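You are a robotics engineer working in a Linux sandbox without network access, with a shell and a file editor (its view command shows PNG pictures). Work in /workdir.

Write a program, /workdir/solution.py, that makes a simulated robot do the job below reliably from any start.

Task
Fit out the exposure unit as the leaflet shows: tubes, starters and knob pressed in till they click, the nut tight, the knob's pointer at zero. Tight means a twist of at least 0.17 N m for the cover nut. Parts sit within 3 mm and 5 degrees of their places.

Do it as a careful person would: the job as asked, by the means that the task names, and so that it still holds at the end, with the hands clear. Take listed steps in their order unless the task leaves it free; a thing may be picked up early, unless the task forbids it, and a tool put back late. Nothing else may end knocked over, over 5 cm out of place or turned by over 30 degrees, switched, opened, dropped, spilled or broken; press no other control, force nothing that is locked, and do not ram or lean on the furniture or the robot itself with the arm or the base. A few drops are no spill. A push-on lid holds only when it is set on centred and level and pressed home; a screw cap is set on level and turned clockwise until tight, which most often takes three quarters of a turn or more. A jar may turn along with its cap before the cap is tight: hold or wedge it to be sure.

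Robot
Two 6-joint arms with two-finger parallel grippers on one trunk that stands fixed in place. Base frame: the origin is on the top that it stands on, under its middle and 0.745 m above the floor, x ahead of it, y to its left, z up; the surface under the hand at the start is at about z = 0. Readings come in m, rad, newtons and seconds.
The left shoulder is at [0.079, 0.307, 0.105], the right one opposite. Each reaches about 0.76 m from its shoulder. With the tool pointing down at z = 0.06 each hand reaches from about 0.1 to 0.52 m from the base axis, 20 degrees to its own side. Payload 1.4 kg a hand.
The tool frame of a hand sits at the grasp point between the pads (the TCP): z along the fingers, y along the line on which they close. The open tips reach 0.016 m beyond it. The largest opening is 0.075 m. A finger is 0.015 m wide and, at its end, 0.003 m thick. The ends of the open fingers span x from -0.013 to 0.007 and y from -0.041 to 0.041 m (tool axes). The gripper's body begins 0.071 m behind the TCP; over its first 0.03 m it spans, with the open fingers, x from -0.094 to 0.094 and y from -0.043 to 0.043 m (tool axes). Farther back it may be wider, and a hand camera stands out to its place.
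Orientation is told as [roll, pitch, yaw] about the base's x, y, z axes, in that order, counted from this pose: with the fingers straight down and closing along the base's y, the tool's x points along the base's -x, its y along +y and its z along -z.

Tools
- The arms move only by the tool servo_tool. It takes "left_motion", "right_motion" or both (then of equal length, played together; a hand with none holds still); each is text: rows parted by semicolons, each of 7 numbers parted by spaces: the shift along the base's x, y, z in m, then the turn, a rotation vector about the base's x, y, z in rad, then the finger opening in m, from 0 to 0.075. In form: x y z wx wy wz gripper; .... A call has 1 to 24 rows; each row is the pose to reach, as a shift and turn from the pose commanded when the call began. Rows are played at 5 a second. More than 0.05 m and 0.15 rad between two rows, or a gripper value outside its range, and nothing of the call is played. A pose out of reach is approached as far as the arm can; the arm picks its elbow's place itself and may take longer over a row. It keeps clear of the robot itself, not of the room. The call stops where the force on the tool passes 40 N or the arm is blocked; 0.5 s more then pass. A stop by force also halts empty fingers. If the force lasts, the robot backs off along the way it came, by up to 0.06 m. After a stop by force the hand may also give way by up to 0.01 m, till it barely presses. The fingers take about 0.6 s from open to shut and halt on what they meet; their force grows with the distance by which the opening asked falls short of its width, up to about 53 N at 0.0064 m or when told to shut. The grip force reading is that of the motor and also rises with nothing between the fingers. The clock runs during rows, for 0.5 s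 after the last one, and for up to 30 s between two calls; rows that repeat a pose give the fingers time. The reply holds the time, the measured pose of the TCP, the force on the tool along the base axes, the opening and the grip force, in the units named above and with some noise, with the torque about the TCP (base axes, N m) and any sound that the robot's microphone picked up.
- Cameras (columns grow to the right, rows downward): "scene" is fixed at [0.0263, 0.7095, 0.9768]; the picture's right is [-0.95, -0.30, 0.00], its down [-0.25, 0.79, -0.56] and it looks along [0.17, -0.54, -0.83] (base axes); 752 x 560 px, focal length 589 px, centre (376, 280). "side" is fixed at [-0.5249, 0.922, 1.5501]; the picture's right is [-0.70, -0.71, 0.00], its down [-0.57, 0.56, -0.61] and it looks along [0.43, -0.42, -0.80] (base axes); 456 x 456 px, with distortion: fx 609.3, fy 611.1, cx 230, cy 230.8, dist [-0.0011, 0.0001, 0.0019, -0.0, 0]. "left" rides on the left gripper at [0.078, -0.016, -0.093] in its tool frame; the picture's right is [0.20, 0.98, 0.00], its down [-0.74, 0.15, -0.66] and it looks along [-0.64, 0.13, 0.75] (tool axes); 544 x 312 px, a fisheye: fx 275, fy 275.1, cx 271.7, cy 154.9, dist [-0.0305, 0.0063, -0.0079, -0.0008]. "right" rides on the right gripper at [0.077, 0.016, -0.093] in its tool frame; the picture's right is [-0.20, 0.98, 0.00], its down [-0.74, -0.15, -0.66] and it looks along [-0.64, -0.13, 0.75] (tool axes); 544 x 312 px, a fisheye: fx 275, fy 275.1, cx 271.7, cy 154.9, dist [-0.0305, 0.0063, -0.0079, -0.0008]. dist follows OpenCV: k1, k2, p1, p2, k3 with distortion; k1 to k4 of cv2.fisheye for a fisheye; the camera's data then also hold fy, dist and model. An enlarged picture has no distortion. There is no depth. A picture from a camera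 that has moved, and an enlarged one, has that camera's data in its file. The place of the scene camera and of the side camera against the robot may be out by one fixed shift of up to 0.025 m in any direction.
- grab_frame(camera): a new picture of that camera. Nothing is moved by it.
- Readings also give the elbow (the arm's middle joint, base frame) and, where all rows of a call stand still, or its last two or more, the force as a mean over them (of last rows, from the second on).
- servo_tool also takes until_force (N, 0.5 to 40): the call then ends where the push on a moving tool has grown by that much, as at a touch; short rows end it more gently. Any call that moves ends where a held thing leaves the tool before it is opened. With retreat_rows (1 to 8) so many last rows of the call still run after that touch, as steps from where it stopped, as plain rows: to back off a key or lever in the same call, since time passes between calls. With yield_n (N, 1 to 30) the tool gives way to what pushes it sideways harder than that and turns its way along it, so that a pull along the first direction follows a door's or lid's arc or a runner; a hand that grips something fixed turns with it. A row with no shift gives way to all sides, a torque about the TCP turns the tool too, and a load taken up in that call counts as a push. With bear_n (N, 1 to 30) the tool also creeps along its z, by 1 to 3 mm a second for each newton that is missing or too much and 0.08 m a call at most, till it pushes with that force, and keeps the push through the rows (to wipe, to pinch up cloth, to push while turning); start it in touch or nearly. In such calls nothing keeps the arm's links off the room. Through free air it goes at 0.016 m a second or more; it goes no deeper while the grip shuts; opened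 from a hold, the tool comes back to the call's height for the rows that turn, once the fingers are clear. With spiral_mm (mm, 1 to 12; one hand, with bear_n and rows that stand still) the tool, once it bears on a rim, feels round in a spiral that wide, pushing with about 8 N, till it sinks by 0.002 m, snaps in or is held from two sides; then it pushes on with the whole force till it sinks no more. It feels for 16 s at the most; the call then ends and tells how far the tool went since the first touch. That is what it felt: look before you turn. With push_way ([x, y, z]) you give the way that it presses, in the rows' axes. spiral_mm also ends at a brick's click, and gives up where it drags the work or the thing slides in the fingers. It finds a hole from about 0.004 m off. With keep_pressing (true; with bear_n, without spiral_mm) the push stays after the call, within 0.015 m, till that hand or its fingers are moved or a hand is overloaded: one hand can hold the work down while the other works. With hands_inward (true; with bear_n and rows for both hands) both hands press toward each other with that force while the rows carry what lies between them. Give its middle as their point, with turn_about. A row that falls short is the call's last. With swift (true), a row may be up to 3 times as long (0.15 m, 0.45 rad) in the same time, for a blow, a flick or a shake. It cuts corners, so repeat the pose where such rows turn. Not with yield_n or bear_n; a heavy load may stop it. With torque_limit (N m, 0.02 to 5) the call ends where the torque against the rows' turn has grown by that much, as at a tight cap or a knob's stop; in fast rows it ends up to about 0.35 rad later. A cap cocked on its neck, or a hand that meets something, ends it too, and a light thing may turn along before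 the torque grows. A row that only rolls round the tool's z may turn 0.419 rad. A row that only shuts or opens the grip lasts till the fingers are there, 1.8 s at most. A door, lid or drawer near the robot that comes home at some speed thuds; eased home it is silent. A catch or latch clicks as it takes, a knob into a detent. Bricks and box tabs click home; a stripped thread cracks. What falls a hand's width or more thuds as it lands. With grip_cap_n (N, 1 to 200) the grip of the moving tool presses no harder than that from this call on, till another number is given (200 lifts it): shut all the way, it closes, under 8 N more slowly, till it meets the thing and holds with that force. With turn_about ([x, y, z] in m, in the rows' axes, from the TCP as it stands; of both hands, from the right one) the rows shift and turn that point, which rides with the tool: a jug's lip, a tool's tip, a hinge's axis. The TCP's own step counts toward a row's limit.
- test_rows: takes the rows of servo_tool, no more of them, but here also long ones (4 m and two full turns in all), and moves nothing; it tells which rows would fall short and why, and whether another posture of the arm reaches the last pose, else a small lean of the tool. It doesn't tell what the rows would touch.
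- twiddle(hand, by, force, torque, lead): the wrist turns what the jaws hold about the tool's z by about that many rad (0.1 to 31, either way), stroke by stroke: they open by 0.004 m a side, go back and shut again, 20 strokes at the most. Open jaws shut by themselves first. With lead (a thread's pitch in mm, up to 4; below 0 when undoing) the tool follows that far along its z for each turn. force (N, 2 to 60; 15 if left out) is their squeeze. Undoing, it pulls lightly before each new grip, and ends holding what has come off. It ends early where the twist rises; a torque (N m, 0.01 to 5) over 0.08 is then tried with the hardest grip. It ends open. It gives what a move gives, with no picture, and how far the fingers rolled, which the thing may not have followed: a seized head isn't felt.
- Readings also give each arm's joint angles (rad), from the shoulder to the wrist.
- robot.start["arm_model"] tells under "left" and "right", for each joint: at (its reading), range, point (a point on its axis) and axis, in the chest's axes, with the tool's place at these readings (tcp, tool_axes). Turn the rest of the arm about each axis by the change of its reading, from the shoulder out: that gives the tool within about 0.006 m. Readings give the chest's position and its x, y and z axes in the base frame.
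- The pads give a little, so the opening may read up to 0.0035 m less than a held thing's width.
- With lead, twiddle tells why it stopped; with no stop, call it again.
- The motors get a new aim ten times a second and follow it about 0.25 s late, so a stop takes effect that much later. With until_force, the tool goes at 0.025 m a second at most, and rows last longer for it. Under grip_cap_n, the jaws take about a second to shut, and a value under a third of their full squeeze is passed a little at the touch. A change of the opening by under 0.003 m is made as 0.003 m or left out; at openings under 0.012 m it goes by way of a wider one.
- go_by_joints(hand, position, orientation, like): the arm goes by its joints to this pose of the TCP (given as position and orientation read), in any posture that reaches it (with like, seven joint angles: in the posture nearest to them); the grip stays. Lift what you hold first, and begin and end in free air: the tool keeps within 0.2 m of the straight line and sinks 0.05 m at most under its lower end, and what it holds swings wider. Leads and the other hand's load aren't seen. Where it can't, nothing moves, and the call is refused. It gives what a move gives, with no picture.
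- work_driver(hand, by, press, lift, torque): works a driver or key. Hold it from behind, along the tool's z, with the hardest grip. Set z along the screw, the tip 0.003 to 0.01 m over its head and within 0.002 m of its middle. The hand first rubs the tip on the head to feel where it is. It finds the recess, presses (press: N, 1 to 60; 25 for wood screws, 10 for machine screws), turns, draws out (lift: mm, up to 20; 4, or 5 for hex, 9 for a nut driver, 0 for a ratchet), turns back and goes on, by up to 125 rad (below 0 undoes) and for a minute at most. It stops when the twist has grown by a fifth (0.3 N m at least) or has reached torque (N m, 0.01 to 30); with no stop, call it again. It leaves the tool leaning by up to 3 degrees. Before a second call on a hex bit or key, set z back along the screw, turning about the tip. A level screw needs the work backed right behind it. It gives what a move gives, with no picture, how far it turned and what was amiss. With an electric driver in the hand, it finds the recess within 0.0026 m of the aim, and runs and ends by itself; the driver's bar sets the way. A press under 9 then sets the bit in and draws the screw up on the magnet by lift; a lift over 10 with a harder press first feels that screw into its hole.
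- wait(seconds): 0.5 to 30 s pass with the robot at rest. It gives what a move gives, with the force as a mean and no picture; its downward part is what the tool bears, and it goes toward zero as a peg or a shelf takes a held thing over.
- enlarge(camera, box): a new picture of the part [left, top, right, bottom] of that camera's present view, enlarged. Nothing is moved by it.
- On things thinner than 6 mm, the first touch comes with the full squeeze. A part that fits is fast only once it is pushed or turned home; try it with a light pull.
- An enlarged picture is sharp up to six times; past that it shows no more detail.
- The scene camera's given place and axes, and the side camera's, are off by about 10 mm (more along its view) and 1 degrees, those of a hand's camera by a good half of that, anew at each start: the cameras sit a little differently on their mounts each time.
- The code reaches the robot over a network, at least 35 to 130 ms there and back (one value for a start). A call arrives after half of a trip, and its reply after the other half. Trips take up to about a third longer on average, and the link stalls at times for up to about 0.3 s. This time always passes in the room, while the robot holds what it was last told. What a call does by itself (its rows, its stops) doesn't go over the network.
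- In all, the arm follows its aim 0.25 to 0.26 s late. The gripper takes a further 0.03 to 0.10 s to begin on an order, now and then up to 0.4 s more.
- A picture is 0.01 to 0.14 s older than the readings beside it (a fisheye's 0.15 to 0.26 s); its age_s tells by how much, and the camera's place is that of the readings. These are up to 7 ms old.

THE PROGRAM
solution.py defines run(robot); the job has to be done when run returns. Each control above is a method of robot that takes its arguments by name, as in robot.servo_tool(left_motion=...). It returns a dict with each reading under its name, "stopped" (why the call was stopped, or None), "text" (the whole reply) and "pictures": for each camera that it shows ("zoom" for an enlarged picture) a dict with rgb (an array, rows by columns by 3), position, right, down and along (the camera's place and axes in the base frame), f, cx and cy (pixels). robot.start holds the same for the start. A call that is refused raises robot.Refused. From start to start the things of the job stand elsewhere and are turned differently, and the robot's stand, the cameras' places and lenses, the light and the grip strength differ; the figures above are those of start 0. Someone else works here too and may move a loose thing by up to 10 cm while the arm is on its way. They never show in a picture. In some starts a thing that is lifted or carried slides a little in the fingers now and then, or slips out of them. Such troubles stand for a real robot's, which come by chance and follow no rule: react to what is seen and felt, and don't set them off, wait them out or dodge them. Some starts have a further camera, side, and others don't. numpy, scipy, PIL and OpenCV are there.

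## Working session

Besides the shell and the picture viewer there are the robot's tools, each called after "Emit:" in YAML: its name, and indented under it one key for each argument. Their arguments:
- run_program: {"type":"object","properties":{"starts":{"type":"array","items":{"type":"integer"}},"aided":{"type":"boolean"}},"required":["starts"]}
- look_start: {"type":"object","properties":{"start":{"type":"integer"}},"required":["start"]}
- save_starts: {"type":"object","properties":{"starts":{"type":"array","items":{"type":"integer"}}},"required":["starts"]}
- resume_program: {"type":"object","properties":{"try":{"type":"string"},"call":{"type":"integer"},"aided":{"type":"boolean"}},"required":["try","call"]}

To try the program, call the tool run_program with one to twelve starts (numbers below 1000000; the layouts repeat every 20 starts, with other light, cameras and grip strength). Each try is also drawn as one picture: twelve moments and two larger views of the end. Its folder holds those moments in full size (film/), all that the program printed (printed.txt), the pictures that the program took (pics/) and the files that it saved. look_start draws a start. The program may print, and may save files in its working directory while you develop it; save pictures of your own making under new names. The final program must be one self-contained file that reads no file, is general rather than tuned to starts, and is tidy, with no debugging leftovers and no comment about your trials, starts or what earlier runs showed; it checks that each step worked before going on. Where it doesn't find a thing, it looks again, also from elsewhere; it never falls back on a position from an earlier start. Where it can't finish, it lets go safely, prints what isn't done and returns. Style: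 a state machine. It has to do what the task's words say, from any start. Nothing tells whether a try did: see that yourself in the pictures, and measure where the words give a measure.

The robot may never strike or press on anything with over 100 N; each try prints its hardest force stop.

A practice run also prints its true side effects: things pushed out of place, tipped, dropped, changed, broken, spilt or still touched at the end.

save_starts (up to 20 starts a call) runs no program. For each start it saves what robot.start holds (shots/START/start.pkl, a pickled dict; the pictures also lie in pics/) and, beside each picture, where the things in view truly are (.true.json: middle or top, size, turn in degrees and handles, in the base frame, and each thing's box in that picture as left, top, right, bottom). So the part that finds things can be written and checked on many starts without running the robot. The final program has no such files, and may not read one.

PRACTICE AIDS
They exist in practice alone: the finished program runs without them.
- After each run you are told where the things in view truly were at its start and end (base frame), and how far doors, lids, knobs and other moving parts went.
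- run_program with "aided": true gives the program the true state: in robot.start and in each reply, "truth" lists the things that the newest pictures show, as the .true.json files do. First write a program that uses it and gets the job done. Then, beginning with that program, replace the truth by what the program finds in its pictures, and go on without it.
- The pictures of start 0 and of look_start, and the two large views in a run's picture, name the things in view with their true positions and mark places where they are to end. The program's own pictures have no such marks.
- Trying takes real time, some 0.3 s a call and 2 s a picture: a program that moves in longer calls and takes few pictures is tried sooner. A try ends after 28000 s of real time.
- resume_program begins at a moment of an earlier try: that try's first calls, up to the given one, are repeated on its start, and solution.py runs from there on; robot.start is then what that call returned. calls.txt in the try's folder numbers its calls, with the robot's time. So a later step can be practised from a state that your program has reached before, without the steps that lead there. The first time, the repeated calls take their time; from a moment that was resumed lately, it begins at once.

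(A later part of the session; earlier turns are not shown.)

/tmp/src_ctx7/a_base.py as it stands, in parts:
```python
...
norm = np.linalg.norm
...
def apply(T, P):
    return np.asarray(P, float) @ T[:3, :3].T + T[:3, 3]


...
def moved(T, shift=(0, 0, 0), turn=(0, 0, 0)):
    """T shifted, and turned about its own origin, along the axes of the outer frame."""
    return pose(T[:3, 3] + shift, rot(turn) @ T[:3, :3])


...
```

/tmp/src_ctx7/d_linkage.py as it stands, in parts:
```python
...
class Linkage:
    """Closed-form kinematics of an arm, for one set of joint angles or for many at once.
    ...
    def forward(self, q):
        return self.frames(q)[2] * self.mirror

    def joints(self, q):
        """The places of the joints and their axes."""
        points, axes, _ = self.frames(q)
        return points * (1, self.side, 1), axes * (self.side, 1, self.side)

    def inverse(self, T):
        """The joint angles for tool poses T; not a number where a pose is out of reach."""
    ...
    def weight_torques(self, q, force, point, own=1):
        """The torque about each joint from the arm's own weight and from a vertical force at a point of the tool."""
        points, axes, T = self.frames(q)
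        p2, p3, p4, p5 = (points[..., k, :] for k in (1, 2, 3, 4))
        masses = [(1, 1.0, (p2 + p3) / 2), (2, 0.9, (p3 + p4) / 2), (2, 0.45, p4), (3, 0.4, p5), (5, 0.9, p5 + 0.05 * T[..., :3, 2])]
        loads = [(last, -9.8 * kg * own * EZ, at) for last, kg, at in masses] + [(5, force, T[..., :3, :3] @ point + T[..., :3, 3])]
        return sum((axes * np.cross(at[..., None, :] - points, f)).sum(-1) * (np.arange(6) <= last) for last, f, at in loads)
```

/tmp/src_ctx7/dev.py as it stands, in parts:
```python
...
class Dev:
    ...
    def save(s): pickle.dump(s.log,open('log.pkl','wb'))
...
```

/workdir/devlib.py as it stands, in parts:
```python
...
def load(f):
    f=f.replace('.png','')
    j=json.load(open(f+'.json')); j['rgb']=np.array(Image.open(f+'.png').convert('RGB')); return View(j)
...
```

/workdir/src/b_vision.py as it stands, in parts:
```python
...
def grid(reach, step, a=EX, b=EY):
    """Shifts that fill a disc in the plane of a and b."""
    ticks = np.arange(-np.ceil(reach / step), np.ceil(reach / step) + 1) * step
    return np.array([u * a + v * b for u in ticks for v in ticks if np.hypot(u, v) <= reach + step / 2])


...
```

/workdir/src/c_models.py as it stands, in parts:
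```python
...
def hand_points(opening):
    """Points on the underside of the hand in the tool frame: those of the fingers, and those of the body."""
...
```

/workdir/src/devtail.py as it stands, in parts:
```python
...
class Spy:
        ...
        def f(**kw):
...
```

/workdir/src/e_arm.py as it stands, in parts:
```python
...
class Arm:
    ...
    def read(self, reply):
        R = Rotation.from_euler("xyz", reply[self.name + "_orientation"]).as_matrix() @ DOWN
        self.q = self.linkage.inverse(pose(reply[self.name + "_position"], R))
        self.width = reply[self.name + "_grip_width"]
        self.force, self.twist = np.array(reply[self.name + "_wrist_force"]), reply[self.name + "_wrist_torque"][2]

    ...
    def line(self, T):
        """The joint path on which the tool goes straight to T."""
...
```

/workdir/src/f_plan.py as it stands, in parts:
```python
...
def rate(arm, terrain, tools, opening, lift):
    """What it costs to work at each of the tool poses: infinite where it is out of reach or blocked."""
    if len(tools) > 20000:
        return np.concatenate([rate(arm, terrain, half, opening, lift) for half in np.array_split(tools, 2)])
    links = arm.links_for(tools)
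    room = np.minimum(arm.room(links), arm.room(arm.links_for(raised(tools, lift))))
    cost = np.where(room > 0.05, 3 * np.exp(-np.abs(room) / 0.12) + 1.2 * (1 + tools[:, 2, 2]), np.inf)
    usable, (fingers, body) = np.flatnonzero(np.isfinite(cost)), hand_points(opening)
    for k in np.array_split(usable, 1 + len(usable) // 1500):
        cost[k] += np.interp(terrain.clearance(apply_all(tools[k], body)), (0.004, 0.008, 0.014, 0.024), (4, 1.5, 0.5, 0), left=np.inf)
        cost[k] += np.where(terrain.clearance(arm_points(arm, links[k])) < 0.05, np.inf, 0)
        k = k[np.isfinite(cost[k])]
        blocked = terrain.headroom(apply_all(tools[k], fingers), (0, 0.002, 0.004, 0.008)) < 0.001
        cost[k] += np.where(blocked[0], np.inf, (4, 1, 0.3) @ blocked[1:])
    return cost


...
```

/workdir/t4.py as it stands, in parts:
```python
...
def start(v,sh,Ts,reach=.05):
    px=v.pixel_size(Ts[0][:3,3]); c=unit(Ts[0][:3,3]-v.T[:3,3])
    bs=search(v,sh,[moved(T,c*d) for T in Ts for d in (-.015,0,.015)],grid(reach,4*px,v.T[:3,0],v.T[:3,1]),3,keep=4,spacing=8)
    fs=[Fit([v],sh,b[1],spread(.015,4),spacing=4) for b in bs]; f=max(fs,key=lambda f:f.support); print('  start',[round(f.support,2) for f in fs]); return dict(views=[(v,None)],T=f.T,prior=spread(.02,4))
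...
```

```bash
cd /workdir; cat > /tmp/c.py <<'E'
exec(open('/workdir/ck.py').read())
import pickle,glob
for run in sorted(glob.glob('runs/013*')+glob.glob('runs/014*')):
    if not os.path.exists(run+'/trace.pkl'): continue
    tr=pickle.load(open(run+'/trace.pkl','rb'))
    for name in ('left','right'):
        T=[e for e in tr if e['name']==name]
        st=pickle.load(open('/workdir/shots/%d/start.pkl'%(int(run.split('start')[-1])%20),'rb'))
        L=Linkage(st['arm_model'][name],np.array(st['chest position']),1 if name=='left' else -1)
        lags=[[] for _ in range(6)]
        for e,nx in zip(T,T[1:]):
            if e['stopped']: continue
            rows=np.array([[float(x) for x in r.split()] for r in e['kw'][name+'_motion'].split(';')])
            T0=L.forward(e['aim0']+e['brace0'])
            Q=np.array([L.inverse(moved(T0,r[:3],r[3:6])) for r in rows])
            Q=np.vstack([e['aim0']+e['brace0'],Q])
            if e['held'] : continue
            d=np.diff(Q,axis=0)
            for j in range(6):
                s=np.sign(d[:,j][np.abs(d[:,j])>2e-4])
                if len(s) and np.all(s==s[-1]) and abs(Q[-1,j]-Q[0,j])>0.06:
                    lags[j].append((Q[-1,j]-e['q'][j])*s[-1])
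        print(run[5:],name[0],' '.join('%5.1f±%.1f(%d)'%(1000*np.median(l),1000*1.48*np.median(np.abs(l-np.median(l))),len(l)) if l else '-' for l in lags))
E
python3 /tmp/c.py
```

```text
013_start12 l   7.0±4.4(162)  14.5±5.8(157)  17.5±9.6(149)  15.2±8.1(122)  17.8±5.2(147)  12.9±5.9(168)
013_start12 r   7.8±4.4(162)  14.5±6.8(165)  18.9±7.5(219)  15.0±6.8(211)  17.0±4.4(200)  13.4±6.4(222)
013_start15 l   7.6±6.6(19)  15.6±10.2(19) -16.7±37.6(2)  11.2±31.7(19)  24.4±7.3(18)   9.9±7.9(18)
013_start15 r -  10.8±0.0(1)  15.0±0.0(1)  19.1±0.0(1) - -
013_start19 l   9.2±3.2(193)  14.6±6.4(192)  19.6±8.5(225)  12.4±8.7(211)  17.9±4.8(191)  12.3±6.1(213)
013_start19 r   6.4±4.1(113)  14.9±7.4(117)  17.9±7.4(119)  15.0±7.3(100)  15.5±3.8(110)  13.1±7.6(112)
013_start4 l   9.9±3.3(38)  16.8±4.9(40)  16.1±5.3(65)  17.2±5.5(67)  17.2±3.5(61)  17.1±9.8(95)
013_start4 r   7.1±3.2(29)  16.0±5.9(42)  17.7±5.3(63)  14.6±5.2(72)  14.9±5.8(28)  11.5±4.1(34)
013_start5 l   8.9±4.1(48)  15.3±9.2(46)  17.5±9.4(47)  15.0±10.2(43)  16.7±4.6(37)  14.7±7.6(41)
013_start5 r   8.7±3.2(53)  16.0±8.2(53)  18.4±9.4(72)  15.3±8.0(65)  16.7±5.0(50)  15.4±6.1(55)
013_start6 l   9.0±4.4(51)  14.1±8.0(49)  17.8±6.0(100)  15.7±6.0(128)  14.8±7.0(110)  14.4±9.7(123)
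013_start6 r   9.6±4.1(37)  16.9±7.2(43)  18.6±7.1(54)  13.3±6.3(60)  14.6±5.0(31)  15.7±7.0(34)
013_start7 l   6.7±4.4(32)  15.0±7.3(32)  18.8±10.0(48)  13.6±7.6(44)  17.1±6.2(28)  17.2±5.2(32)
013_start7 r   7.1±4.4(33)  16.9±7.3(44)  20.1±6.7(102)  17.7±7.3(110)  16.4±4.4(84)  17.1±10.8(93)
014_start28 l   6.8±2.5(18)  13.0±6.9(20)  16.9±8.2(24)  12.8±5.6(22)  13.4±4.9(14)  17.4±4.6(18)
014_start28 r  11.7±4.5(26)  15.3±5.8(22)  17.8±7.3(32)  16.4±6.3(36)  14.6±5.7(23)  10.8±5.9(26)
014_start29 l   5.2±2.9(15)  15.3±5.9(11)  14.1±12.2(13)   8.0±12.3(7)  17.2±5.1(14)  11.1±7.7(14)
014_start29 r   9.5±4.9(18)  15.4±4.7(17)  19.4±4.8(27)  16.0±7.1(24)  14.4±5.6(15)  18.4±10.2(18)
014_start30 l   8.2±4.6(17)  10.7±4.9(14)  12.7±4.5(15)  14.5±3.9(13)  13.1±4.6(14)  15.8±8.4(16)
014_start30 r   7.1±3.4(17)  15.8±5.5(15)  20.8±7.4(25)  16.5±8.3(26)  19.0±4.3(13)  11.9±6.6(18)
014_start31 l  10.0±3.6(213)  14.3±7.8(202)  18.1±8.6(212)  15.7±7.4(173)  14.4±6.0(191)  17.0±6.8(214)
014_start31 r   9.0±4.8(109)  13.9±7.9(106)  15.5±7.8(110)  15.5±6.9(92)  14.4±5.4(113)  11.6±6.8(117)
014_start35 l   4.4±3.4(18)  17.8±9.9(20)  14.9±12.1(26)  12.6±5.3(25)  12.5±6.6(18)  15.7±9.4(19)
014_start35 r   7.6±3.4(15)  16.6±6.7(18)  19.5±6.3(21)  18.1±6.0(22)  21.1±4.8(14)  16.9±5.8(15)
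014_start36 l  12.0±3.6(19)  12.9±11.0(19)  19.1±9.4(23)  12.6±8.7(26)  13.8±6.2(18)  12.5±4.0(19)
014_start36 r   8.8±2.5(12)  10.4±9.7(12)  13.5±8.6(17)  17.9±7.3(15)  16.2±2.6(13)  16.6±5.2(14)
014_start37 l  10.2±4.7(28)  12.7±7.3(30)  17.5±5.2(29)  12.6±6.3(30)  18.3±7.8(25)  13.5±7.3(28)
014_start37 r   4.3±67.2(24)  19.6±11.0(26)  13.9±30.0(27)  13.9±29.1(31)  16.1±15.5(17)  12.4±111.6(31)
014_start38 l   8.4±2.6(12)  15.0±6.7(11)  18.9±8.5(10)   5.0±10.8(8)  14.4±5.5(12)  15.7±4.5(13)
014_start38 r  10.5±3.1(17)  14.5±10.1(19)  18.5±7.6(30)  13.6±7.1(28)  17.7±5.5(16)  15.8±6.2(18)
```

```bash
cd /workdir; cat > /tmp/d.py <<'E'
exec(open('/workdir/ck.py').read())
import pickle,glob
run='runs/014_start28'
tr=pickle.load(open(run+'/trace.pkl','rb'))
st=pickle.load(open('/workdir/shots/8/start.pkl','rb'))
name='right'
L=Linkage(st['arm_model'][name],np.array(st['chest position']),-1)
for e in tr:
    if e['n'] in (179,186,187,188,190,191,315,316,317,318,321,322) and e['name']==name:
        rows=np.array([[float(x) for x in r.split()] for r in e['kw'][name+'_motion'].split(';')])
        T0=L.forward(e['aim0']+e['brace0'])
        Q=np.array([L.inverse(moved(T0,r[:3],r[3:6])) for r in rows])
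        print(e['n'],len(rows),'q0',e['q0'],'lag0',(e['aim0']-e['q0'])*1000,'\n   dq',(e['q']-e['q0'])*1000,'dcmd',(Q[-1]-e['aim0']-e['brace0'])*1000,'lag1',(Q[-1]-e['brace0']-e['q'])*1000, 'dz',(L.forward(e['q'])-L.forward(e['q0']))[:3,3]*1000,e['force'])
E
python3 /tmp/d.py
```

```text
179 11 q0 [0.8015 0.6553 0.9819 1.1425 1.8883 0.8394] lag0 [ -7.1312  33.6853   7.7648  -9.8888 -16.2055  22.3431] 
   dq [ -67.0688 -190.4844  366.621  -317.6706 -166.5661  -14.4681] dcmd [ -68.3428 -247.6246  380.5772 -337.3305 -172.339   -38.2315] lag1 [ -8.4053 -23.4549  21.721  -29.5487 -21.9784  -1.4203] dz [-1.2 -7.8 -8.1] [ 3.2  3.3 -0.6]
186 7 q0 [0.8058 0.5996 1.1195 1.01   1.8874 0.828 ] lag0 [ 0.0918  1.6362  3.2305 -2.8824  0.258  -0.0573] 
   dq [ -0.5022  -3.1976 -62.1029  59.6959   0.2819  -3.5246] dcmd [  0.0037  25.7521 -95.3443  87.6254   0.0002  -0.1225] lag1 [  0.5977  30.5859 -30.0109  25.0471  -0.0237   3.3448] dz [-0.8 -1.4 17.2] [-2.2 -3.3 -3.4]
187 4 q0 [0.8053 0.5964 1.0574 1.0697 1.8876 0.8245] lag0 [  0.594   30.5692 -25.3039  19.724   -0.0239   3.4673] 
   dq [  5.5625  31.8458 -83.2225  80.8784  12.0768  10.0334] dcmd [ 11.805   45.0289 -77.6065  80.9557  21.0494  28.8605] lag1 [  6.8365  43.7523 -19.6878  19.8014   8.9486  22.2944] dz [-2.1 -0.8  6.2] [-3.  -2.4 -3.7]
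190 9 q0 [0.8108 0.6283 0.9742 1.1506 1.8997 0.8345] lag0 [  6.8232  38.9316 -18.1455  16.4412   8.7076  22.6196] 
   dq [  39.1916  170.8224 -253.3479  196.3649   96.8261   31.5807] dcmd [  41.4738  171.8183 -249.5436  190.6339   97.6111   27.3922] lag1 [  9.1054  39.9276 -14.3411  10.7102   9.4926  18.4311] dz [ -0.6   5.  -12.3] [-2.8 -4.9 -4. ]
191 8 q0 [0.85   0.7991 0.7209 1.3469 1.9966 0.8661] lag0 [  7.9589  35.199  -16.1354  12.1026  11.7751  15.9455] 
   dq [  -8.8562 -122.1265   42.8575  -55.5175    1.4028  -11.1252] dcmd [ -23.7907 -194.0711   88.8071  -93.7819    0.1243  -31.6451] lag1 [ -6.9756 -36.7456  29.8142 -26.1618  10.4966  -4.5744] dz [ 4.  -2.8 47.8] [2.8 5.1 0.9]
315 8 q0 [0.8423 0.4371 1.4276 0.7956 1.7203 0.3856] lag0 [ 1.2608  1.3943 -2.8012  2.4195 -2.9456 -0.379 ] 
   dq [ -0.3815  -6.4124 -52.1982  58.2939  -1.1027  -2.1344] dcmd [ -0.0031 -22.4551 -83.8124  85.7417  -0.0038   0.01  ] lag1 [  1.6391 -14.6484 -34.4153  29.8673  -1.8468   1.7653] dz [-0.7 -0.9 15.5] [-0.5 -0.5 -3.2]
316 7 q0 [0.842  0.4307 1.3754 0.8539 1.7192 0.3834] lag0 [  1.6422 -14.6606 -29.5783  25.1553  -1.8429   1.7554] 
   dq [  -6.247     1.7163 -118.7412  115.1197    0.6317   -0.6165] dcmd [ -13.9173   40.2375 -115.292   112.2568    0.0132  -18.2666] lag1 [ -6.028   23.8606 -26.1291  22.2924  -2.4614 -15.8947] dz [ 1.5 -2.8 29.4] [-3.  -3.  -1.9]
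317 4 q0 [0.8357 0.4324 1.2566 0.9691 1.7198 0.3828] lag0 [ -6.0331  23.8601 -21.3682  17.8464  -2.4747 -15.8784] 
   dq [  0.0219  13.6332 -59.3778  46.5555 -13.9054 -13.5852] dcmd [ -0.      23.5922 -49.5353  41.075  -20.6408 -11.7484] lag1 [ -6.055   33.8191 -11.5258  12.3659  -9.2101 -14.0415] dz [-0.5  2.1  9.7] [-2.8 -3.2 -3.2]
318 7 q0 [0.8357 0.4461 1.1973 1.0156 1.7059 0.3692] lag0 [ -6.055   33.8539 -14.8317  13.921   -9.1536 -14.0462] 
   dq [   0.5743    1.5891  154.2519 -136.555    11.7835   12.8349] dcmd [  -0.0059    0.0101  174.7614 -158.2546   33.6934   32.8665] lag1 [-6.6352 32.2748  5.6778 -7.7786 12.7563  5.9854] dz [  0.6  -1.1 -40.6] [0.4 0.6 1.3]
321 15 q0 [0.8363 0.4477 1.3515 0.8791 1.7177 0.3821] lag0 [ -6.6293  32.2647  10.4892 -12.138   12.6714   6.0069] 
   dq [ 105.7093  313.2453 -521.7721  448.7485  242.6108   27.2754] dcmd [ 118.529   328.1147 -561.1425  484.321   248.1686   32.6952] lag1 [  6.1904  47.1341 -28.8812  23.4345  18.2292  11.4268] dz [-3.8 10.8  1.5] [-2.5 -5.  -3.1]
322 8 q0 [0.942  0.7609 0.8297 1.3278 1.9603 0.4093] lag0 [  6.7995  42.356  -24.2775  17.8632  15.6529  11.7118] 
   dq [  -8.2377 -114.7769    7.0024  -21.7563    6.7625   -5.2782] dcmd [ -21.8037 -196.2281   71.9679  -73.3829   -0.0428  -29.7116] lag1 [ -6.7666 -39.0952  40.6879 -33.7635   8.8476 -12.7216] dz [ 3.8 -3.4 49.7] [3.2 5.9 1.9]
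```

```bash
cd /workdir; cat > /tmp/e.py <<'E'
exec(open('/workdir/ck.py').read())
import pickle,glob
D=[]
for ri,run in enumerate(sorted(glob.glob('runs/013*')+glob.glob('runs/014*'))):
    if not os.path.exists(run+'/trace.pkl'): continue
    tr=pickle.load(open(run+'/trace.pkl','rb'))
    for name in ('left','right'):
        T=[e for e in tr if e['name']==name]
        if not T: continue
        st=pickle.load(open('/workdir/shots/%d/start.pkl'%(int(run.split('start')[-1])%20),'rb'))
        L=Linkage(st['arm_model'][name],np.array(st['chest position']),1 if name=='left' else -1)
        C=L.forward(T[0]['aim0'])
        for e in T:
            if e['stopped']: C=L.forward(e['q']); continue
            if 'out of reach' in e['text']: break
            rows=np.array([[float(x) for x in r.split()] for r in e['kw'][name+'_motion'].split(';')])
            P=[C]+[moved(C,r[:3],r[3:6]) for r in rows]; C=P[-1]
            Q=L.inverse(np.array(P))
            d=np.diff(Q,axis=0)
            tau=L.weight_torques(e['q'],*e['load'].reshape(2,3))
            if e['held'] : continue
            if np.abs(d[-2:]).max()>1e-4: continue
            for j in range(6):
                s=np.sign(d[:,j][np.abs(d[:,j])>2e-4])
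                if len(s) and np.all(s[len(s)//2:]==s[-1]) and (e['q'][j]-e['q0'][j])*s[-1]>0.04:
                    D.append((ri,name=='right',j,s[-1],Q[-1,j]-e['q'][j],tau[j],e['q'][j],e['q'][j]-e['q0'][j],e['n'],len(rows),abs(d[:,j]).max(), e['aim0'][j]+e['brace0'][j]-Q[0,j]))
D=np.array(D); np.save('/tmp/D.npy',D)
import matplotlib; matplotlib.use('Agg'); import matplotlib.pyplot as plt
f,ax=plt.subplots(2,3,figsize=(15,9))
for j in range(6):
    d=D[D[:,2]==j]; a=ax.flat[j]
    x=d[:,5] if j in (1,2,3,4) else d[:,6]
    a.scatter(x,d[:,4]*1000,c=d[:,3],s=4,cmap='coolwarm'); a.set_ylim(-60,60); a.set_title('j%d'%(j+1)); a.grid()
plt.tight_layout(); plt.savefig('/tmp/fr.png',dpi=80)
E
python3 /tmp/e.py
```

```text
Traceback (most recent call last):
  File "/tmp/e.py", line 28, in <module>
    import matplotlib; matplotlib.use('Agg'); import matplotlib.pyplot as plt
    ^^^^^^^^^^^^^^^^^
ModuleNotFoundError: No module named 'matplotlib'
```

```bash
cd /workdir; cat > /tmp/plot.py <<'E'
import numpy as np, cv2
def scatter(x,y,c,xl,yl,title,w=500,h=380):
    im=np.full((h,w,3),255,np.uint8)
    X=lambda v:int((v-xl[0])/(xl[1]-xl[0])*(w-1)); Y=lambda v:int((yl[1]-v)/(yl[1]-yl[0])*(h-1))
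    for v in np.linspace(yl[0],yl[1],7): cv2.line(im,(0,Y(v)),(w,Y(v)),(220,220,220)); cv2.putText(im,'%.3g'%v,(0,Y(v)+10),0,.35,(0,0,0))
    for v in np.linspace(xl[0],xl[1],7): cv2.line(im,(X(v),0),(X(v),h),(220,220,220)); cv2.putText(im,'%.3g'%v,(X(v),h-3),0,.35,(0,0,0))
    for a,b,k in zip(x,y,c):
        if np.isfinite(a+b): cv2.circle(im,(X(a),Y(b)),1,[(200,0,0),(0,0,220),(0,150,0),(0,150,150)][int(k)],-1)
    cv2.putText(im,title,(60,20),0,.6,(0,0,0)); return im
E
cat > /tmp/f.py <<'E'
exec(open('/tmp/plot.py').read())
D=np.load('/tmp/D.npy'); ims=[]
for j in range(6):
    d=D[D[:,2]==j]; x=d[:,5] if j in (1,2,3,4) else d[:,6]
    ims.append(scatter(x,d[:,4]*1000,d[:,3]>0,(np.nanmin(x),np.nanmax(x)),(-60,60),'j%d'%(j+1)))
cv2.imwrite('/tmp/fr.png',np.vstack([np.hstack(ims[:3]),np.hstack(ims[3:])]))
E
python3 /tmp/f.py
```

```text
(no output)
```

View /tmp/fr.png

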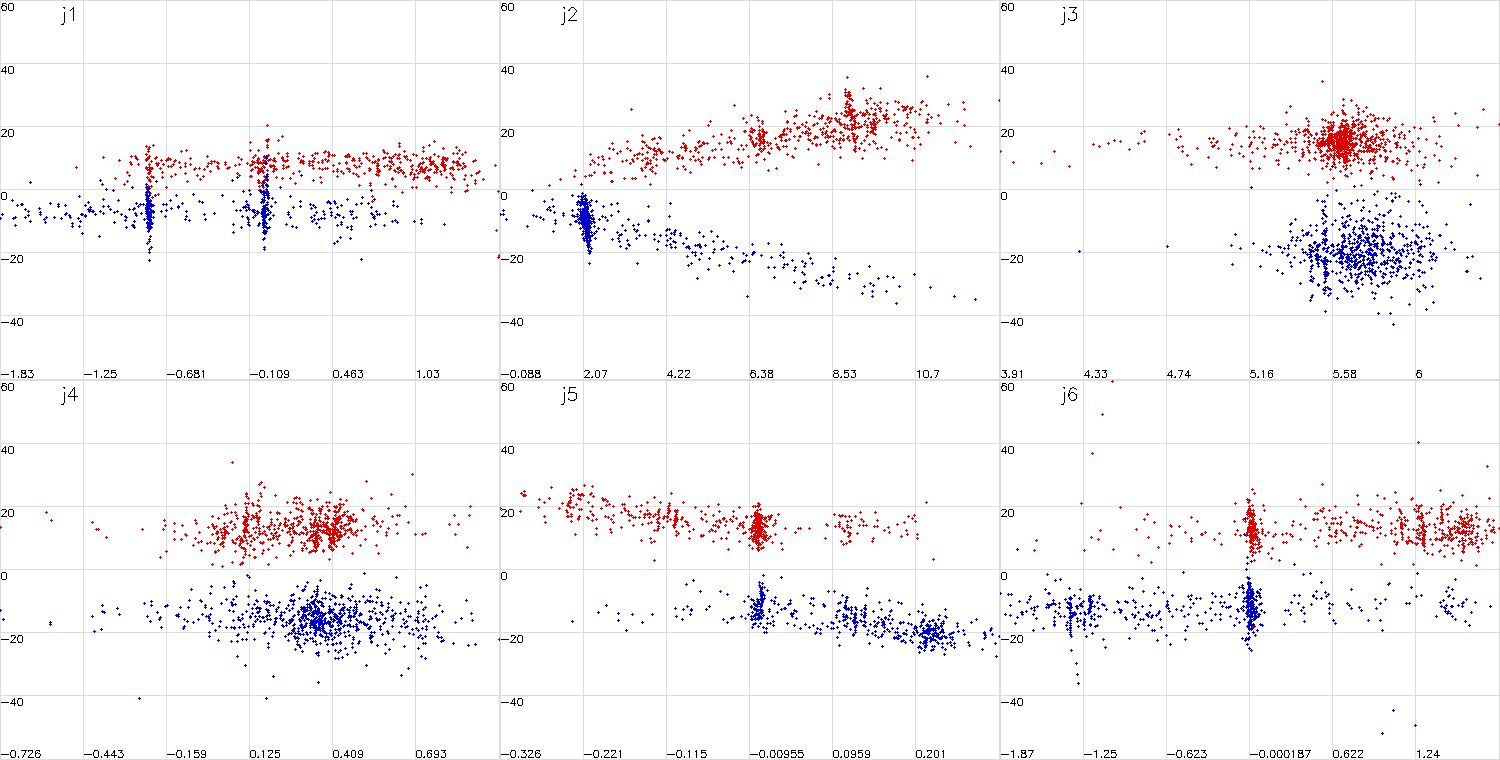

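```bash
cd /workdir; cat > /tmp/g.py <<'E'
import numpy as np
np.set_printoptions(precision=2,suppress=True,linewidth=200)
D=np.load('/tmp/D.npy'); D=D[np.isfinite(D).all(1)]
def rob(A,y):
    w=np.ones(len(y))
    for _ in range(8):
        c=np.linalg.lstsq(A*w[:,None],y*w,rcond=None)[0]; r=y-A@c; s=1.48*np.median(np.abs(r)); w=1/np.sqrt(1+(r/2.5/s)**2)
    return c,r,s
for j in range(6):
    d=D[D[:,2]==j]; s,y,t=d[:,3],d[:,4]*1000,d[:,5]
    c,r,sd=rob(np.c_[s,np.ones(len(s))],y); print('j',j+1,'const',c,'sd %.1f'%sd)
    if j in (1,2,3,4):
        c,r,sd=rob(np.c_[s,s*np.abs(t),t],y); print('    load',c,'sd %.1f'%sd)
    # per run/arm effects
    key=d[:,0]*2+d[:,1]; out=[]; R=np.zeros(len(y))
    for k in np.unique(key):
        m=key==k
        if m.sum()>25 and abs(s[m].mean())<.8:
            cc,rr,_=rob(np.c_[s[m],np.ones(m.sum())],r[m]); out.append(cc); R[m]=rr
        else: R[m]=np.nan
    out=np.array(out); print('    per-arm sd of band, centre',out.std(0),'rest sd %.1f'%(1.48*np.nanmedian(np.abs(R))))
    c2,r2,sd2=rob(np.c_[s*d[:,10],s*np.abs(d[:,7]),s],r); print('    speed/length',c2,'%.1f'%sd2)
    # correlation with the previous residual
    m=(key[1:]==key[:-1]); a,b=np.clip(r[1:][m],-12,12),np.clip(r[:-1][m],-12,12); same=(s[1:]==s[:-1])[m]
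    print('    corr with previous: same way %.2f, reversed %.2f'%(np.corrcoef(a[same],b[same])[0,1],np.corrcoef(a[~same],b[~same])[0,1]))
E
python3 /tmp/g.py
```

```text
j 1 const [7.15 0.18] sd 3.3
    per-arm sd of band, centre [1.14 1.46] rest sd 2.9
    speed/length [-3.47  0.22  0.07] 3.3
    corr with previous: same way 0.19, reversed 0.14
j 2 const [14.88  2.37] sd 6.2
    load [ 3.98  2.27 -0.47] sd 3.7
    per-arm sd of band, centre [0.78 1.43] rest sd 3.3
    speed/length [ 1.7  -0.37  0.07] 3.7
    corr with previous: same way 0.26, reversed 0.08
j 3 const [17.4  -2.59] sd 4.7
    load [12.79  0.81 -0.45] sd 4.7
    per-arm sd of band, centre [1.02 1.84] rest sd 4.4
    speed/length [ 3.16 -0.01 -0.14] 4.6
    corr with previous: same way 0.36, reversed 0.11
j 4 const [14.38 -1.4 ] sd 4.4
    load [13.    3.89 -2.78] sd 4.4
    per-arm sd of band, centre [1.58 0.97] rest sd 3.7
    speed/length [28.47 -3.95 -0.45] 4.3
    corr with previous: same way 0.18, reversed -0.04
j 5 const [15.83 -0.7 ] sd 4.4
    load [ 12.52  20.21 -12.33] sd 3.3
    per-arm sd of band, centre [1.46 0.85] rest sd 2.8
    speed/length [ 5.4   0.39 -0.34] 3.3
    corr with previous: same way 0.31, reversed -0.13
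j 6 const [12.5   0.26] sd 4.1
    per-arm sd of band, centre [1.13 1.07] rest sd 3.8
    speed/length [18.66 -0.35 -1.11] 4.0
    corr with previous: same way 0.14, reversed 0.00
```

```bash
cd /workdir; cat > /tmp/h.py <<'E'
exec(open('/workdir/ck.py').read())
import pickle,glob
for run in sorted(glob.glob('runs/013*')+glob.glob('runs/014*')):
    if not os.path.exists(run+'/trace.pkl'): continue
    tr=pickle.load(open(run+'/trace.pkl','rb'))
    st=pickle.load(open('/workdir/shots/%d/start.pkl'%(int(run.split('start')[-1])%20),'rb'))
    Ls={name:Linkage(st['arm_model'][name],np.array(st['chest position']),1 if name=='left' else -1) for name in ('left','right')}
    rows=[]
    for e in tr:
        L=Ls[e['name']]; P=L.joints(e['q'])[0]; T=L.forward(e['q'])
        body=apply(T,hand_points(0.04)[1])
        rows.append((min(norm(P[3,:2]),norm(P[4,:2])),e['n'],e['name'],P[3],P[4],norm(body[:,:2],axis=1).min(),'meet' in e['text']))
    rows.sort(key=lambda r:r[0])
    for r in rows[:(40 if run.endswith('37') else 1)]: print(run[5:],'%.3f'%r[0],r[1:5],'%.3f'%r[5],r[6])
E
python3 /tmp/h.py; cat src/f_search.py
```

```text
013_start12 0.102 (892, 'right', array([0.0768, 0.0676, 0.3696]), array([0.0781, 0.094 , 0.3005])) 0.096 False
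013_start15 0.364 (15, 'right', array([ 0.208 , -0.2986,  0.4165]), array([ 0.2319, -0.2983,  0.3465])) 0.296 False
013_start19 0.090 (964, 'left', array([ 0.0896, -0.0099,  0.4005]), array([ 0.0931, -0.0473,  0.3368])) 0.098 False
013_start4 0.130 (383, 'right', array([ 0.1051, -0.0767,  0.2293]), array([ 0.1009, -0.0973,  0.1584])) 0.173 False
013_start5 0.135 (103, 'left', array([ 0.1269, -0.045 ,  0.4205]), array([ 0.1329, -0.076 ,  0.3536])) 0.120 False
013_start6 0.069 (101, 'left', array([ 0.0566, -0.0399,  0.4351]), array([ 0.0562, -0.0782,  0.3718])) 0.099 False
013_start7 0.121 (334, 'right', array([ 0.0873, -0.0898,  0.2568]), array([ 0.0882, -0.0823,  0.1832])) 0.113 False
014_start28 0.116 (352, 'left', array([ 0.1204, -0.0106,  0.2087]), array([0.1143, 0.021 , 0.1421])) 0.116 False
014_start29 0.236 (543, 'right', array([ 0.2351, -0.0232,  0.3281]), array([ 0.2414, -0.0132,  0.255 ])) 0.201 False
014_start30 0.227 (27, 'right', array([0.227 , 0.0109, 0.3437]), array([0.229 , 0.0147, 0.2698])) 0.217 False
014_start31 0.097 (1011, 'left', array([ 0.094 , -0.0249,  0.437 ]), array([ 0.0982, -0.065 ,  0.375 ])) 0.099 False
014_start35 0.136 (282, 'right', array([ 0.0795, -0.1104,  0.1916]), array([ 0.078 , -0.1252,  0.1191])) 0.152 False
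014_start36 0.209 (566, 'right', array([0.1954, 0.0754, 0.2977]), array([0.2083, 0.1112, 0.2343])) 0.198 False
014_start37 0.103 (337, 'right', array([ 0.0718, -0.0737,  0.2741]), array([ 0.0717, -0.0753,  0.2002])) 0.052 True
014_start37 0.110 (336, 'right', array([ 0.0757, -0.0813,  0.2888]), array([ 0.0757, -0.08  ,  0.2148])) 0.058 False
014_start37 0.110 (392, 'right', array([ 0.0396, -0.1128,  0.2137]), array([ 0.0386, -0.1033,  0.1403])) 0.060 False
014_start37 0.110 (334, 'right', array([ 0.0758, -0.0817,  0.2898]), array([ 0.0759, -0.0803,  0.2159])) 0.058 False
014_start37 0.111 (389, 'right', array([ 0.0397, -0.1126,  0.2142]), array([ 0.0387, -0.1038,  0.1407])) 0.061 False
014_start37 0.111 (390, 'right', array([ 0.0396, -0.113 ,  0.214 ]), array([ 0.0386, -0.1041,  0.1406])) 0.061 True
014_start37 0.111 (391, 'right', array([ 0.0397, -0.1131,  0.214 ]), array([ 0.0387, -0.1041,  0.1406])) 0.061 True
014_start37 0.111 (329, 'left', array([ 0.1062, -0.0338,  0.3823]), array([ 0.1081, -0.0475,  0.3096])) 0.090 False
014_start37 0.112 (385, 'right', array([ 0.0446, -0.1112,  0.2358]), array([ 0.0439, -0.1026,  0.1623])) 0.064 False
014_start37 0.112 (328, 'left', array([ 0.1063, -0.0338,  0.382 ]), array([ 0.1082, -0.0475,  0.3093])) 0.090 False
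014_start37 0.112 (388, 'right', array([ 0.0404, -0.1133,  0.2146]), array([ 0.0395, -0.1044,  0.1411])) 0.062 False
014_start37 0.112 (387, 'right', array([ 0.0412, -0.1127,  0.215 ]), array([ 0.0404, -0.1044,  0.1415])) 0.062 False
014_start37 0.112 (339, 'right', array([ 0.077 , -0.0841,  0.2864]), array([ 0.0773, -0.0812,  0.2124])) 0.061 False
014_start37 0.112 (338, 'right', array([ 0.0769, -0.0845,  0.2862]), array([ 0.0772, -0.0815,  0.2122])) 0.061 False
014_start37 0.113 (384, 'right', array([ 0.0487, -0.1102,  0.2653]), array([ 0.0482, -0.1018,  0.1918])) 0.067 False
014_start37 0.113 (382, 'right', array([ 0.0493, -0.1111,  0.2661]), array([ 0.0488, -0.1023,  0.1927])) 0.067 False
014_start37 0.115 (393, 'right', array([ 0.0478, -0.1128,  0.2561]), array([ 0.0473, -0.105 ,  0.1825])) 0.069 False
014_start37 0.123 (340, 'right', array([ 0.0853, -0.0979,  0.3484]), array([ 0.0865, -0.0881,  0.275 ])) 0.072 False
014_start37 0.128 (351, 'right', array([ 0.0669, -0.1227,  0.2646]), array([ 0.0675, -0.1085,  0.192 ])) 0.075 False
014_start37 0.128 (369, 'right', array([ 0.0654, -0.1236,  0.2566]), array([ 0.0658, -0.1099,  0.1839])) 0.075 False
014_start37 0.128 (377, 'right', array([ 0.066 , -0.1141,  0.375 ]), array([ 0.0662, -0.1097,  0.3012])) 0.088 False
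014_start37 0.128 (378, 'right', array([ 0.0659, -0.1146,  0.375 ]), array([ 0.0661, -0.11  ,  0.3012])) 0.088 False
014_start37 0.130 (348, 'right', array([ 0.0687, -0.1244,  0.2962]), array([ 0.0694, -0.1096,  0.2237])) 0.074 False
014_start37 0.130 (350, 'right', array([ 0.0688, -0.1247,  0.296 ]), array([ 0.0696, -0.1098,  0.2235])) 0.074 False
014_start37 0.130 (347, 'right', array([ 0.0686, -0.1252,  0.2965]), array([ 0.0694, -0.1101,  0.2241])) 0.074 False
014_start37 0.132 (368, 'right', array([ 0.0732, -0.1249,  0.2898]), array([ 0.0743, -0.1094,  0.2174])) 0.079 False
014_start37 0.132 (365, 'right', array([ 0.0733, -0.125 ,  0.29  ]), array([ 0.0745, -0.1094,  0.2177])) 0.079 False
014_start37 0.132 (366, 'right', array([ 0.0732, -0.125 ,  0.2898]), array([ 0.0744, -0.1095,  0.2175])) 0.079 False
014_start37 0.134 (370, 'right', array([ 0.0731, -0.1232,  0.2608]), array([ 0.0739, -0.1119,  0.1877])) 0.084 False
014_start37 0.134 (371, 'right', array([ 0.0735, -0.1232,  0.2611]), array([ 0.0743, -0.1119,  0.1879])) 0.085 False
014_start37 0.135 (353, 'right', array([ 0.0775, -0.122 ,  0.275 ]), array([ 0.0787, -0.1095,  0.2021])) 0.086 False
014_start37 0.135 (352, 'right', array([ 0.0775, -0.1221,  0.2749]), array([ 0.0787, -0.1096,  0.202 ])) 0.086 False
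014_start37 0.139 (402, 'right', array([ 0.0772, -0.126 ,  0.2623]), array([ 0.0784, -0.1144,  0.1892])) 0.112 True
014_start37 0.139 (401, 'right', array([ 0.0769, -0.1264,  0.2624]), array([ 0.078 , -0.1146,  0.1894])) 0.112 True
014_start37 0.140 (404, 'right', array([ 0.0778, -0.127 ,  0.2551]), array([ 0.0789, -0.1155,  0.182 ])) 0.113 True
014_start37 0.140 (400, 'right', array([ 0.08  , -0.1266,  0.2734]), array([ 0.0814, -0.1142,  0.2005])) 0.115 False
014_start37 0.145 (372, 'right', array([ 0.0864, -0.1254,  0.3171]), array([ 0.088 , -0.115 ,  0.2439])) 0.100 False
014_start37 0.145 (354, 'right', array([ 0.0919, -0.1226,  0.3373]), array([ 0.094 , -0.1109,  0.2643])) 0.103 False
014_start37 0.148 (399, 'right', array([ 0.1404, -0.0459,  0.2612]), array([ 0.1469, -0.0254,  0.1904])) 0.098 False
014_start37 0.152 (374, 'right', array([ 0.0953, -0.1257,  0.3222]), array([ 0.0971, -0.1169,  0.2488])) 0.110 False
014_start38 0.155 (616, 'right', array([ 0.1536, -0.021 ,  0.2976]), array([ 0.1565, -0.0126,  0.2241])) 0.152 False
# ---------------------------------------------------------------- finding things

AREA = np.array([(-0.36, -0.66), (0.37, 0.62)])


def turned(attitudes, count):
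    return combine(spins(count), np.array([pose(R=R) for R in attitudes]))


def lies(kind):
    """The attitudes, all the way round, in which a part may lie."""
    if kind.mark is None:
        return turned([LYING if kind is TUBE else np.eye(3)], 60)[:60 // min(len(kind.turns), 2)]
    standing = spins(24 // len(kind.turns))
    return np.vstack([standing, [pose(R=DOWN)], turned([LYING], 24)])


def on_table(P):
    return np.all((P[..., :2] > AREA[0]) & (P[..., :2] < AREA[1]), axis=-1)


def spots(view, paint, least, most):
    """The middles of the patches of a paint whose area (square metres) lies within the bounds, largest first."""
    mask = (view.painted()[paint] & view.open).astype(np.uint8)
    _, _, stats, middles = cv2.connectedComponentsWithStats(mask)
    areas = stats[1:, cv2.CC_STAT_AREA] * view.pixel_size(view.on_level(middles[1:], 0)) ** 2
    return [middles[1 + k] for k in np.argsort(-areas) if least < areas[k] < most]


def best_fit(view, shape, starts, others, least):
    """Of the fits from these starting poses, the one that matches best; None if its support, its likeness or the share
    of it that is in sight is under the least."""
    rated = []
    for T in starts:
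        fit = Fit([view], shape, T, spread(0.008, (6, 6, 8)), others, widths=(8, 5, 3, 2, 1.5, 1))
        alike, fit.shown = likeness(view, shape, fit.T, others)
        if np.all(np.array([fit.support, alike, fit.shown]) > least):
            rated.append((fit.support + alike + 0.1 * fit.T[2, 2], fit))
    return max(rated, key=lambda entry: entry[0])[1] if rated else None


def find_unit(view):
    """The unit, anywhere in the view, with its front toward the robot."""
    view.blank_out([])
    top = view.levelled(0.003)
    for uv in spots(view, BLUE, 0.008, 0.3)[:2]:
        middle = view.on_level(uv, 0.04)[:2]
        starts = [pose((*middle, z), yaw=yaw * DEG) for yaw in range(-48, 49, 6) for z in (-0.02, 0, 0.02)]
        found = search(top, UNIT, starts, grid(0.11, 0.008), 2, keep=6, spacing=7)
        fit = best_fit(view, UNIT, [T for _, T in found], [], (0.5, 0.5, 0.4))
        if fit:
            return fit
    return None


def find_large(view, kind, level, others):
    """A large part, anywhere in the view; it may be only partly in sight."""
    top, found = view.levelled(0.003), []
    tile = np.array([(x, y, 0) for x in np.arange(-0.1, 0.1, 0.007) for y in np.arange(-0.1, 0.1, 0.007)])
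    for middle in view.T[:3, 3] * (1, 1, 0) + grid(0.25, 0.2):
        uv = top.project(middle + tile)
        shifts = tile[on_table(middle + tile) & top.inside(uv) & top.open[top.pixels(uv)]]
        if len(shifts):
            starts = [kind.resting(T[:3, :3], *middle[:2], level) for T in lies(kind)]
            found += search(top, kind.shape, starts, shifts, 1.5, keep=2, spacing=5)
    starts = [T for _, T in sorted(found, key=lambda entry: -entry[0])[:4]]
    return best_fit(view, kind.shape, starts, others, (0.56, 0.85, 0.5))


def find_small(view, kind, place, level, others):
    """A small part, in an enlarged view of its place."""
    starts = np.array([kind.resting(T[:3, :3], *place[:2], level) for T in lies(kind)])
    upright, shifts = starts[:, 2, 2] > 0.5, grid(0.016, 0.0015)
    found = [T for chosen in (upright, ~upright) for _, T in search(view, kind.shape, starts[chosen], shifts, 4, others, 3, 5)]
    return best_fit(view, kind.shape, found, others, (0.5, 0.62, 0.7))


def in_sight(view, P, others):
    """The pixels of these points, and which of them the view shows."""
    eye, uv = view.T[:3, 3], view.project(P)
    depth = cast([*others, *view.cover], eye, unit(P - eye))[0]
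    return view.pixels(uv), view.inside(uv) & (depth > norm(P - eye, axis=1) - 0.004)


def to_its_caps(view, T, others):
    """A tube's pose, slid along its axis to where the picture shows its coloured length."""
    z, shifts = np.repeat(np.arange(-0.14, 0.14, 0.001), 3), np.arange(-30, 31) * 0.001
    facing = unit(apply(inv(T), view.T[:3, 3]) * (1, 1, 0))
    P = apply(T, z[:, None] * EZ + np.tile([0.0075 * rot(a * EZ) @ facing for a in (-0.5, 0, 0.5)], (len(z) // 3, 1)))
    pixels, shown = in_sight(view, P, others)
    violet, past = view.painted()[VIOLET][pixels], np.abs(z - shifts[:, None]) - 0.098
    weight = shown * np.minimum(norm(view.project(P + 0.001 * T[:3, 2]) - view.project(P), axis=1), 1.5) ** 2
    wrong = ((past < 0) & ~violet | (past > 0) & (past < 0.007) & violet) @ weight + 500 * np.abs(shifts)
    return T @ pose(shifts[wrong.argmin()] * EZ) if wrong.min() < wrong[30] - 12 else T


def to_its_ends(view, T, others):
    """The reflector's pose, slid along its rib to where its ends match best."""
    fits = [Fit([view], REFLECTOR.shape, T @ pose(0.006 * k * EY), spread(0.002, 0.5), others, widths=(3, 1.5, 1)) for k in range(-3, 4)]
    best = max(fits, key=lambda fit: fit.support)
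    return T @ pose((inv(T) @ best.T)[1, 3] * EY) if best.support > fits[3].support + 0.025 else T


def to_its_dial(view, T, others):
    """The cover's pose, turned end for end if the dial's figures show at the other end."""
    dial, contrasts = np.mgrid[-0.085:-0.02:0.0015, -0.032:0.032:0.0015, -0.005:0:1].reshape(3, -1).T, []
    for option in T @ spins(2):
        pixels, shown = in_sight(view, apply(option, dial[np.abs(dial[:, 1]) > 0.012]), others)
        light = view.channels[pixels][shown, 0]
        contrasts.append(np.percentile(light, 97) - np.percentile(light, 65) if shown.mean() > 0.5 else 25)
    return T @ spins(2)[int(contrasts[1] > contrasts[0] + 10)]


def put_right(view, kind, T, others):
    """The pose T, corrected in what the long edges of a part leave in doubt."""
    remedy = {TUBE: to_its_caps, REFLECTOR: to_its_ends, COVER: to_its_dial}.get(kind)
    return remedy(view, T, others) if remedy else T


def settled(kind, T, eye, terrain):
    """The pose T, moved along the line of sight until the part rests on what is under it, and its covariance."""
    if any(kind.lies_in(T, seat) for seat in kind.seats):
        return T, spread(0.003, 3)
    up, rough = T[2, :3], T
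    flat = EZ * np.sign(up[2]) if abs(up[2]) > 0.7 else unit(up * (1, 1, 0))
    for _ in range(2):
        levels = terrain.maps[0][terrain.cells(apply(T, kind.cloud))]
        if kind is TUBE and TUBE_REST.contains(apply(T, [(0, 0, -0.05), (0, 0, 0.05)]), 0.015).all():
            levels = np.full(len(levels), CRADLE)
        share = np.mean(levels == levels.max())
        level = share > 0.6 and flat @ up > np.cos((20 if share > 0.95 and kind.mark else 5) * DEG)
        R = turn_onto(rough[:3, :3] @ flat, EZ) @ rough[:3, :3] if level else rough[:3, :3]
        z = kind.resting(R, 0, 0, levels.max())[2, 3] if level else (levels - kind.cloud @ R[2]).max()
        T = pose(eye + (T[:3, 3] - eye) * (z - eye[2]) / (T[2, 3] - eye[2]), R)
    if abs(z - rough[2, 3]) > 0.013:
        return rough, spread(0.005, 5)
    return T, spread((0.004, 0.004, 0.001), (1.5, 1.5, 4)) if level else spread(0.004, 5)
```

```bash
cd /workdir; cp -r src /tmp/src_ctx8; cat ed.py; cat src/a_base.py; grep -n "def locate" -A22 src/b_vision.py; grep -n "def blank_out" -A14 src/b_vision.py; grep -n "def likeness" -A22 src/b_vision.py
```

```text
def sub(f,a,b):
    f='/workdir/src/'+f; s=open(f).read(); assert s.count(a)==1,(f,s.count(a),a); open(f,'w').write(s.replace(a,b))
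def between(f,a,b,new):
    f='/workdir/src/'+f; s=open(f).read(); i=s.index(a); j=s.index(b,i) if b else len(s); open(f,'w').write(s[:i]+new+s[j:])
import itertools
import re

import cv2
import numpy as np
from scipy import ndimage
from scipy.spatial.transform import Rotation

# ---------------------------------------------------------------- rigid motions

DEG = np.pi / 180
EX, EY, EZ = np.eye(3)
DOWN = np.diag([-1.0, 1.0, -1.0])
norm = np.linalg.norm


def rot(v):
    return cv2.Rodrigues(np.asarray(v, float))[0]


def rotvec(R):
    return Rotation.from_matrix(R).as_rotvec()


def unit(v):
    return v / (norm(v, axis=-1, keepdims=True) + 1e-12)


def wrap(angle, period=2 * np.pi):
    return (angle + period / 2) % period - period / 2


def pose(p=(0, 0, 0), R=None, yaw=0.0):
    T = np.eye(4)
    T[:3, :3] = rot(EZ * yaw) if R is None else R
    T[:3, 3] = p
    return T


def inv(T):
    return np.linalg.inv(T)


def apply(T, P):
    return np.asarray(P, float) @ T[:3, :3].T + T[:3, 3]


def apply_all(poses, P):
    return P @ np.swapaxes(poses[:, :3, :3], 1, 2) + poses[:, None, :3, 3]


def raised(T, height):
    return pose(EZ * height) @ T


def moved(T, shift=(0, 0, 0), turn=(0, 0, 0)):
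    """T shifted, and turned about its own origin, along the axes of the outer frame."""
    return pose(T[:3, 3] + shift, rot(turn) @ T[:3, :3])


def spins(count):
    return np.array([pose(yaw=2 * np.pi * k / count) for k in range(count)])


def combine(A, B):
    return (A[:, None] @ B[None]).reshape(-1, 4, 4)


def gap(A, B):
    """The shift and turn that take pose B to pose A."""
    return np.r_[A[:3, 3] - B[:3, 3], rotvec(A[:3, :3] @ B[:3, :3].T)]


def yaw_of(T):
    return np.arctan2(T[1, 0], T[0, 0])


def squared_up(R):
    u, _, v = np.linalg.svd(R)
    return u @ v


def turn_onto(a, b):
    """The shortest rotation that takes direction a to direction b."""
    axis = np.cross(a, b)
    return rot(unit(axis) * np.arctan2(norm(axis), a @ b))


def spread(shift, turn, R=np.eye(3)):
    """Covariance of a pose from its deviations (m, degrees) along the axes R."""
    S = np.r_[np.broadcast_to(shift, 3), np.broadcast_to(turn, 3) * DEG]
    B = np.kron(np.eye(2), R)
    return B @ np.diag(S ** 2) @ B.T


def lever(arm):
    """Maps a shift and turn at one point to those of a point that lies `arm` from it."""
    B = np.eye(6)
    B[:3, 3:] = np.cross(np.eye(3), arm).T
    return B


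326:def locate(view, shape, T, cov, others=(), tries=14):
327-    """The best fit of a shape that is expected at T with covariance cov; it searches first if the doubt is wide."""
328-    P = apply(T, shape.points)
329-    shown = P[view.inside(view.project(P))]
330-    middle = (shown if len(shown) else P).mean(0)
331-    pixel, arm = view.pixel_size(middle), lever(middle - T[:3, 3])[:3]
332-    across = view.T[:3, :2].T @ arm
333-    doubt = np.sqrt(np.linalg.eigvalsh(across @ cov @ across.T).max()) / pixel
334-    if doubt < 6:
335-        return Fit([view], shape, T, cov, others, widths=(max(doubt, 3), 3, 1.5, 1))
336-    steps = np.random.default_rng(1).multivariate_normal(np.zeros(6), cov, tries) * (np.arange(tries) > 0)[:, None]
337-    steps -= steps @ across.T @ np.linalg.solve(across @ cov @ across.T, across @ cov)
338-    blur = float(np.clip(np.rint(doubt / 8), 2, 6))
339-    shifts = grid(2.8 * doubt * pixel, 1.5 * blur * pixel, *view.T[:3, :2].T)
340-    found = search(view, shape, [moved(T, step[:3], step[3:]) for step in steps], shifts, blur, others, keep=3)
341-    fits = [Fit([view], shape, start, cov, others, widths=(8, 5, 3, 1.5, 1), centre=T) for _, start in found or [(0, T)]]
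342-    return max(fits, key=lambda fit: fit.support)
343-
344-
345-def likeness(view, shape, T, others):
346-    """How far the picture has the shape's paints where the shape should show, and how much of it is in sight."""
347-    eye, uv = view.T[:3, 3], view.project(apply(T, shape.points))
348-    uv = np.stack(np.meshgrid(*np.linspace(uv.min(0), uv.max(0), 48).T), -1).reshape(-1, 2)
71:    def blank_out(self, bodies):
72-        """Marks the pixels that show these bodies or the hand as of no use."""
73-        uv = self.lattice(3)
74-        free = np.isinf(cast([*bodies, *self.cover], self.T[:3, 3], self.rays(uv).reshape(-1, 3))[0])
75-        free = ndimage.binary_erosion(free.reshape(uv.shape[:2]) & self.inside(uv, 0), border_value=1)
76-        self.open = np.kron(free, np.ones((3, 3), bool))[:self.size[1], :self.size[0]]
77-
78-    def painted(self):
79-        """For each paint, which pixels could have it."""
80-        r, g, b = np.log(cv2.GaussianBlur(self.rgb, (0, 0), 0.7) + 8.0).transpose(2, 0, 1)
81-        red, blue, light = r - g, b - g, np.exp(g - np.percentile(g, 85))
82-        grey = (np.abs(red + 0.02) < 0.08) & (np.abs(blue - 0.025) < 0.11)
83-        soft = cv2.GaussianBlur(self.rgb.astype(np.float32), (0, 0), 0.9)
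84-        lead = soft[..., 1:2] - soft + 128
85-        greener = np.minimum(lead - cv2.medianBlur(np.clip(lead, 0, 255).astype(np.uint8), 25), lead - 126)[..., ::2].min(2) > 5
345:def likeness(view, shape, T, others):
346-    """How far the picture has the shape's paints where the shape should show, and how much of it is in sight."""
347-    eye, uv = view.T[:3, 3], view.project(apply(T, shape.points))
348-    uv = np.stack(np.meshgrid(*np.linspace(uv.min(0), uv.max(0), 48).T), -1).reshape(-1, 2)
349-    rays = view.rays(uv)
350-    depth, paint, _ = cast([(shape, T)], eye, rays)
351-    shown = (depth < cast([*others, *view.cover], eye, rays)[0] + 0.002) & view.inside(uv) & np.isfinite(depth)
352-    masks, counts = view.painted(), np.bincount(paint[shown], minlength=HAND)
353-    counts[STEEL] *= counts[STEEL] == counts.sum()
354-    shares = [masks[p][view.pixels(uv[shown & (paint == p)])].mean() for p in masks if counts[p]]
355-    weights = [np.sqrt(counts[p]) for p in masks if counts[p]]
356-    return np.average(shares, weights=weights) if shares else 0.0, shown.sum() / max(np.isfinite(depth).sum(), 1)
```

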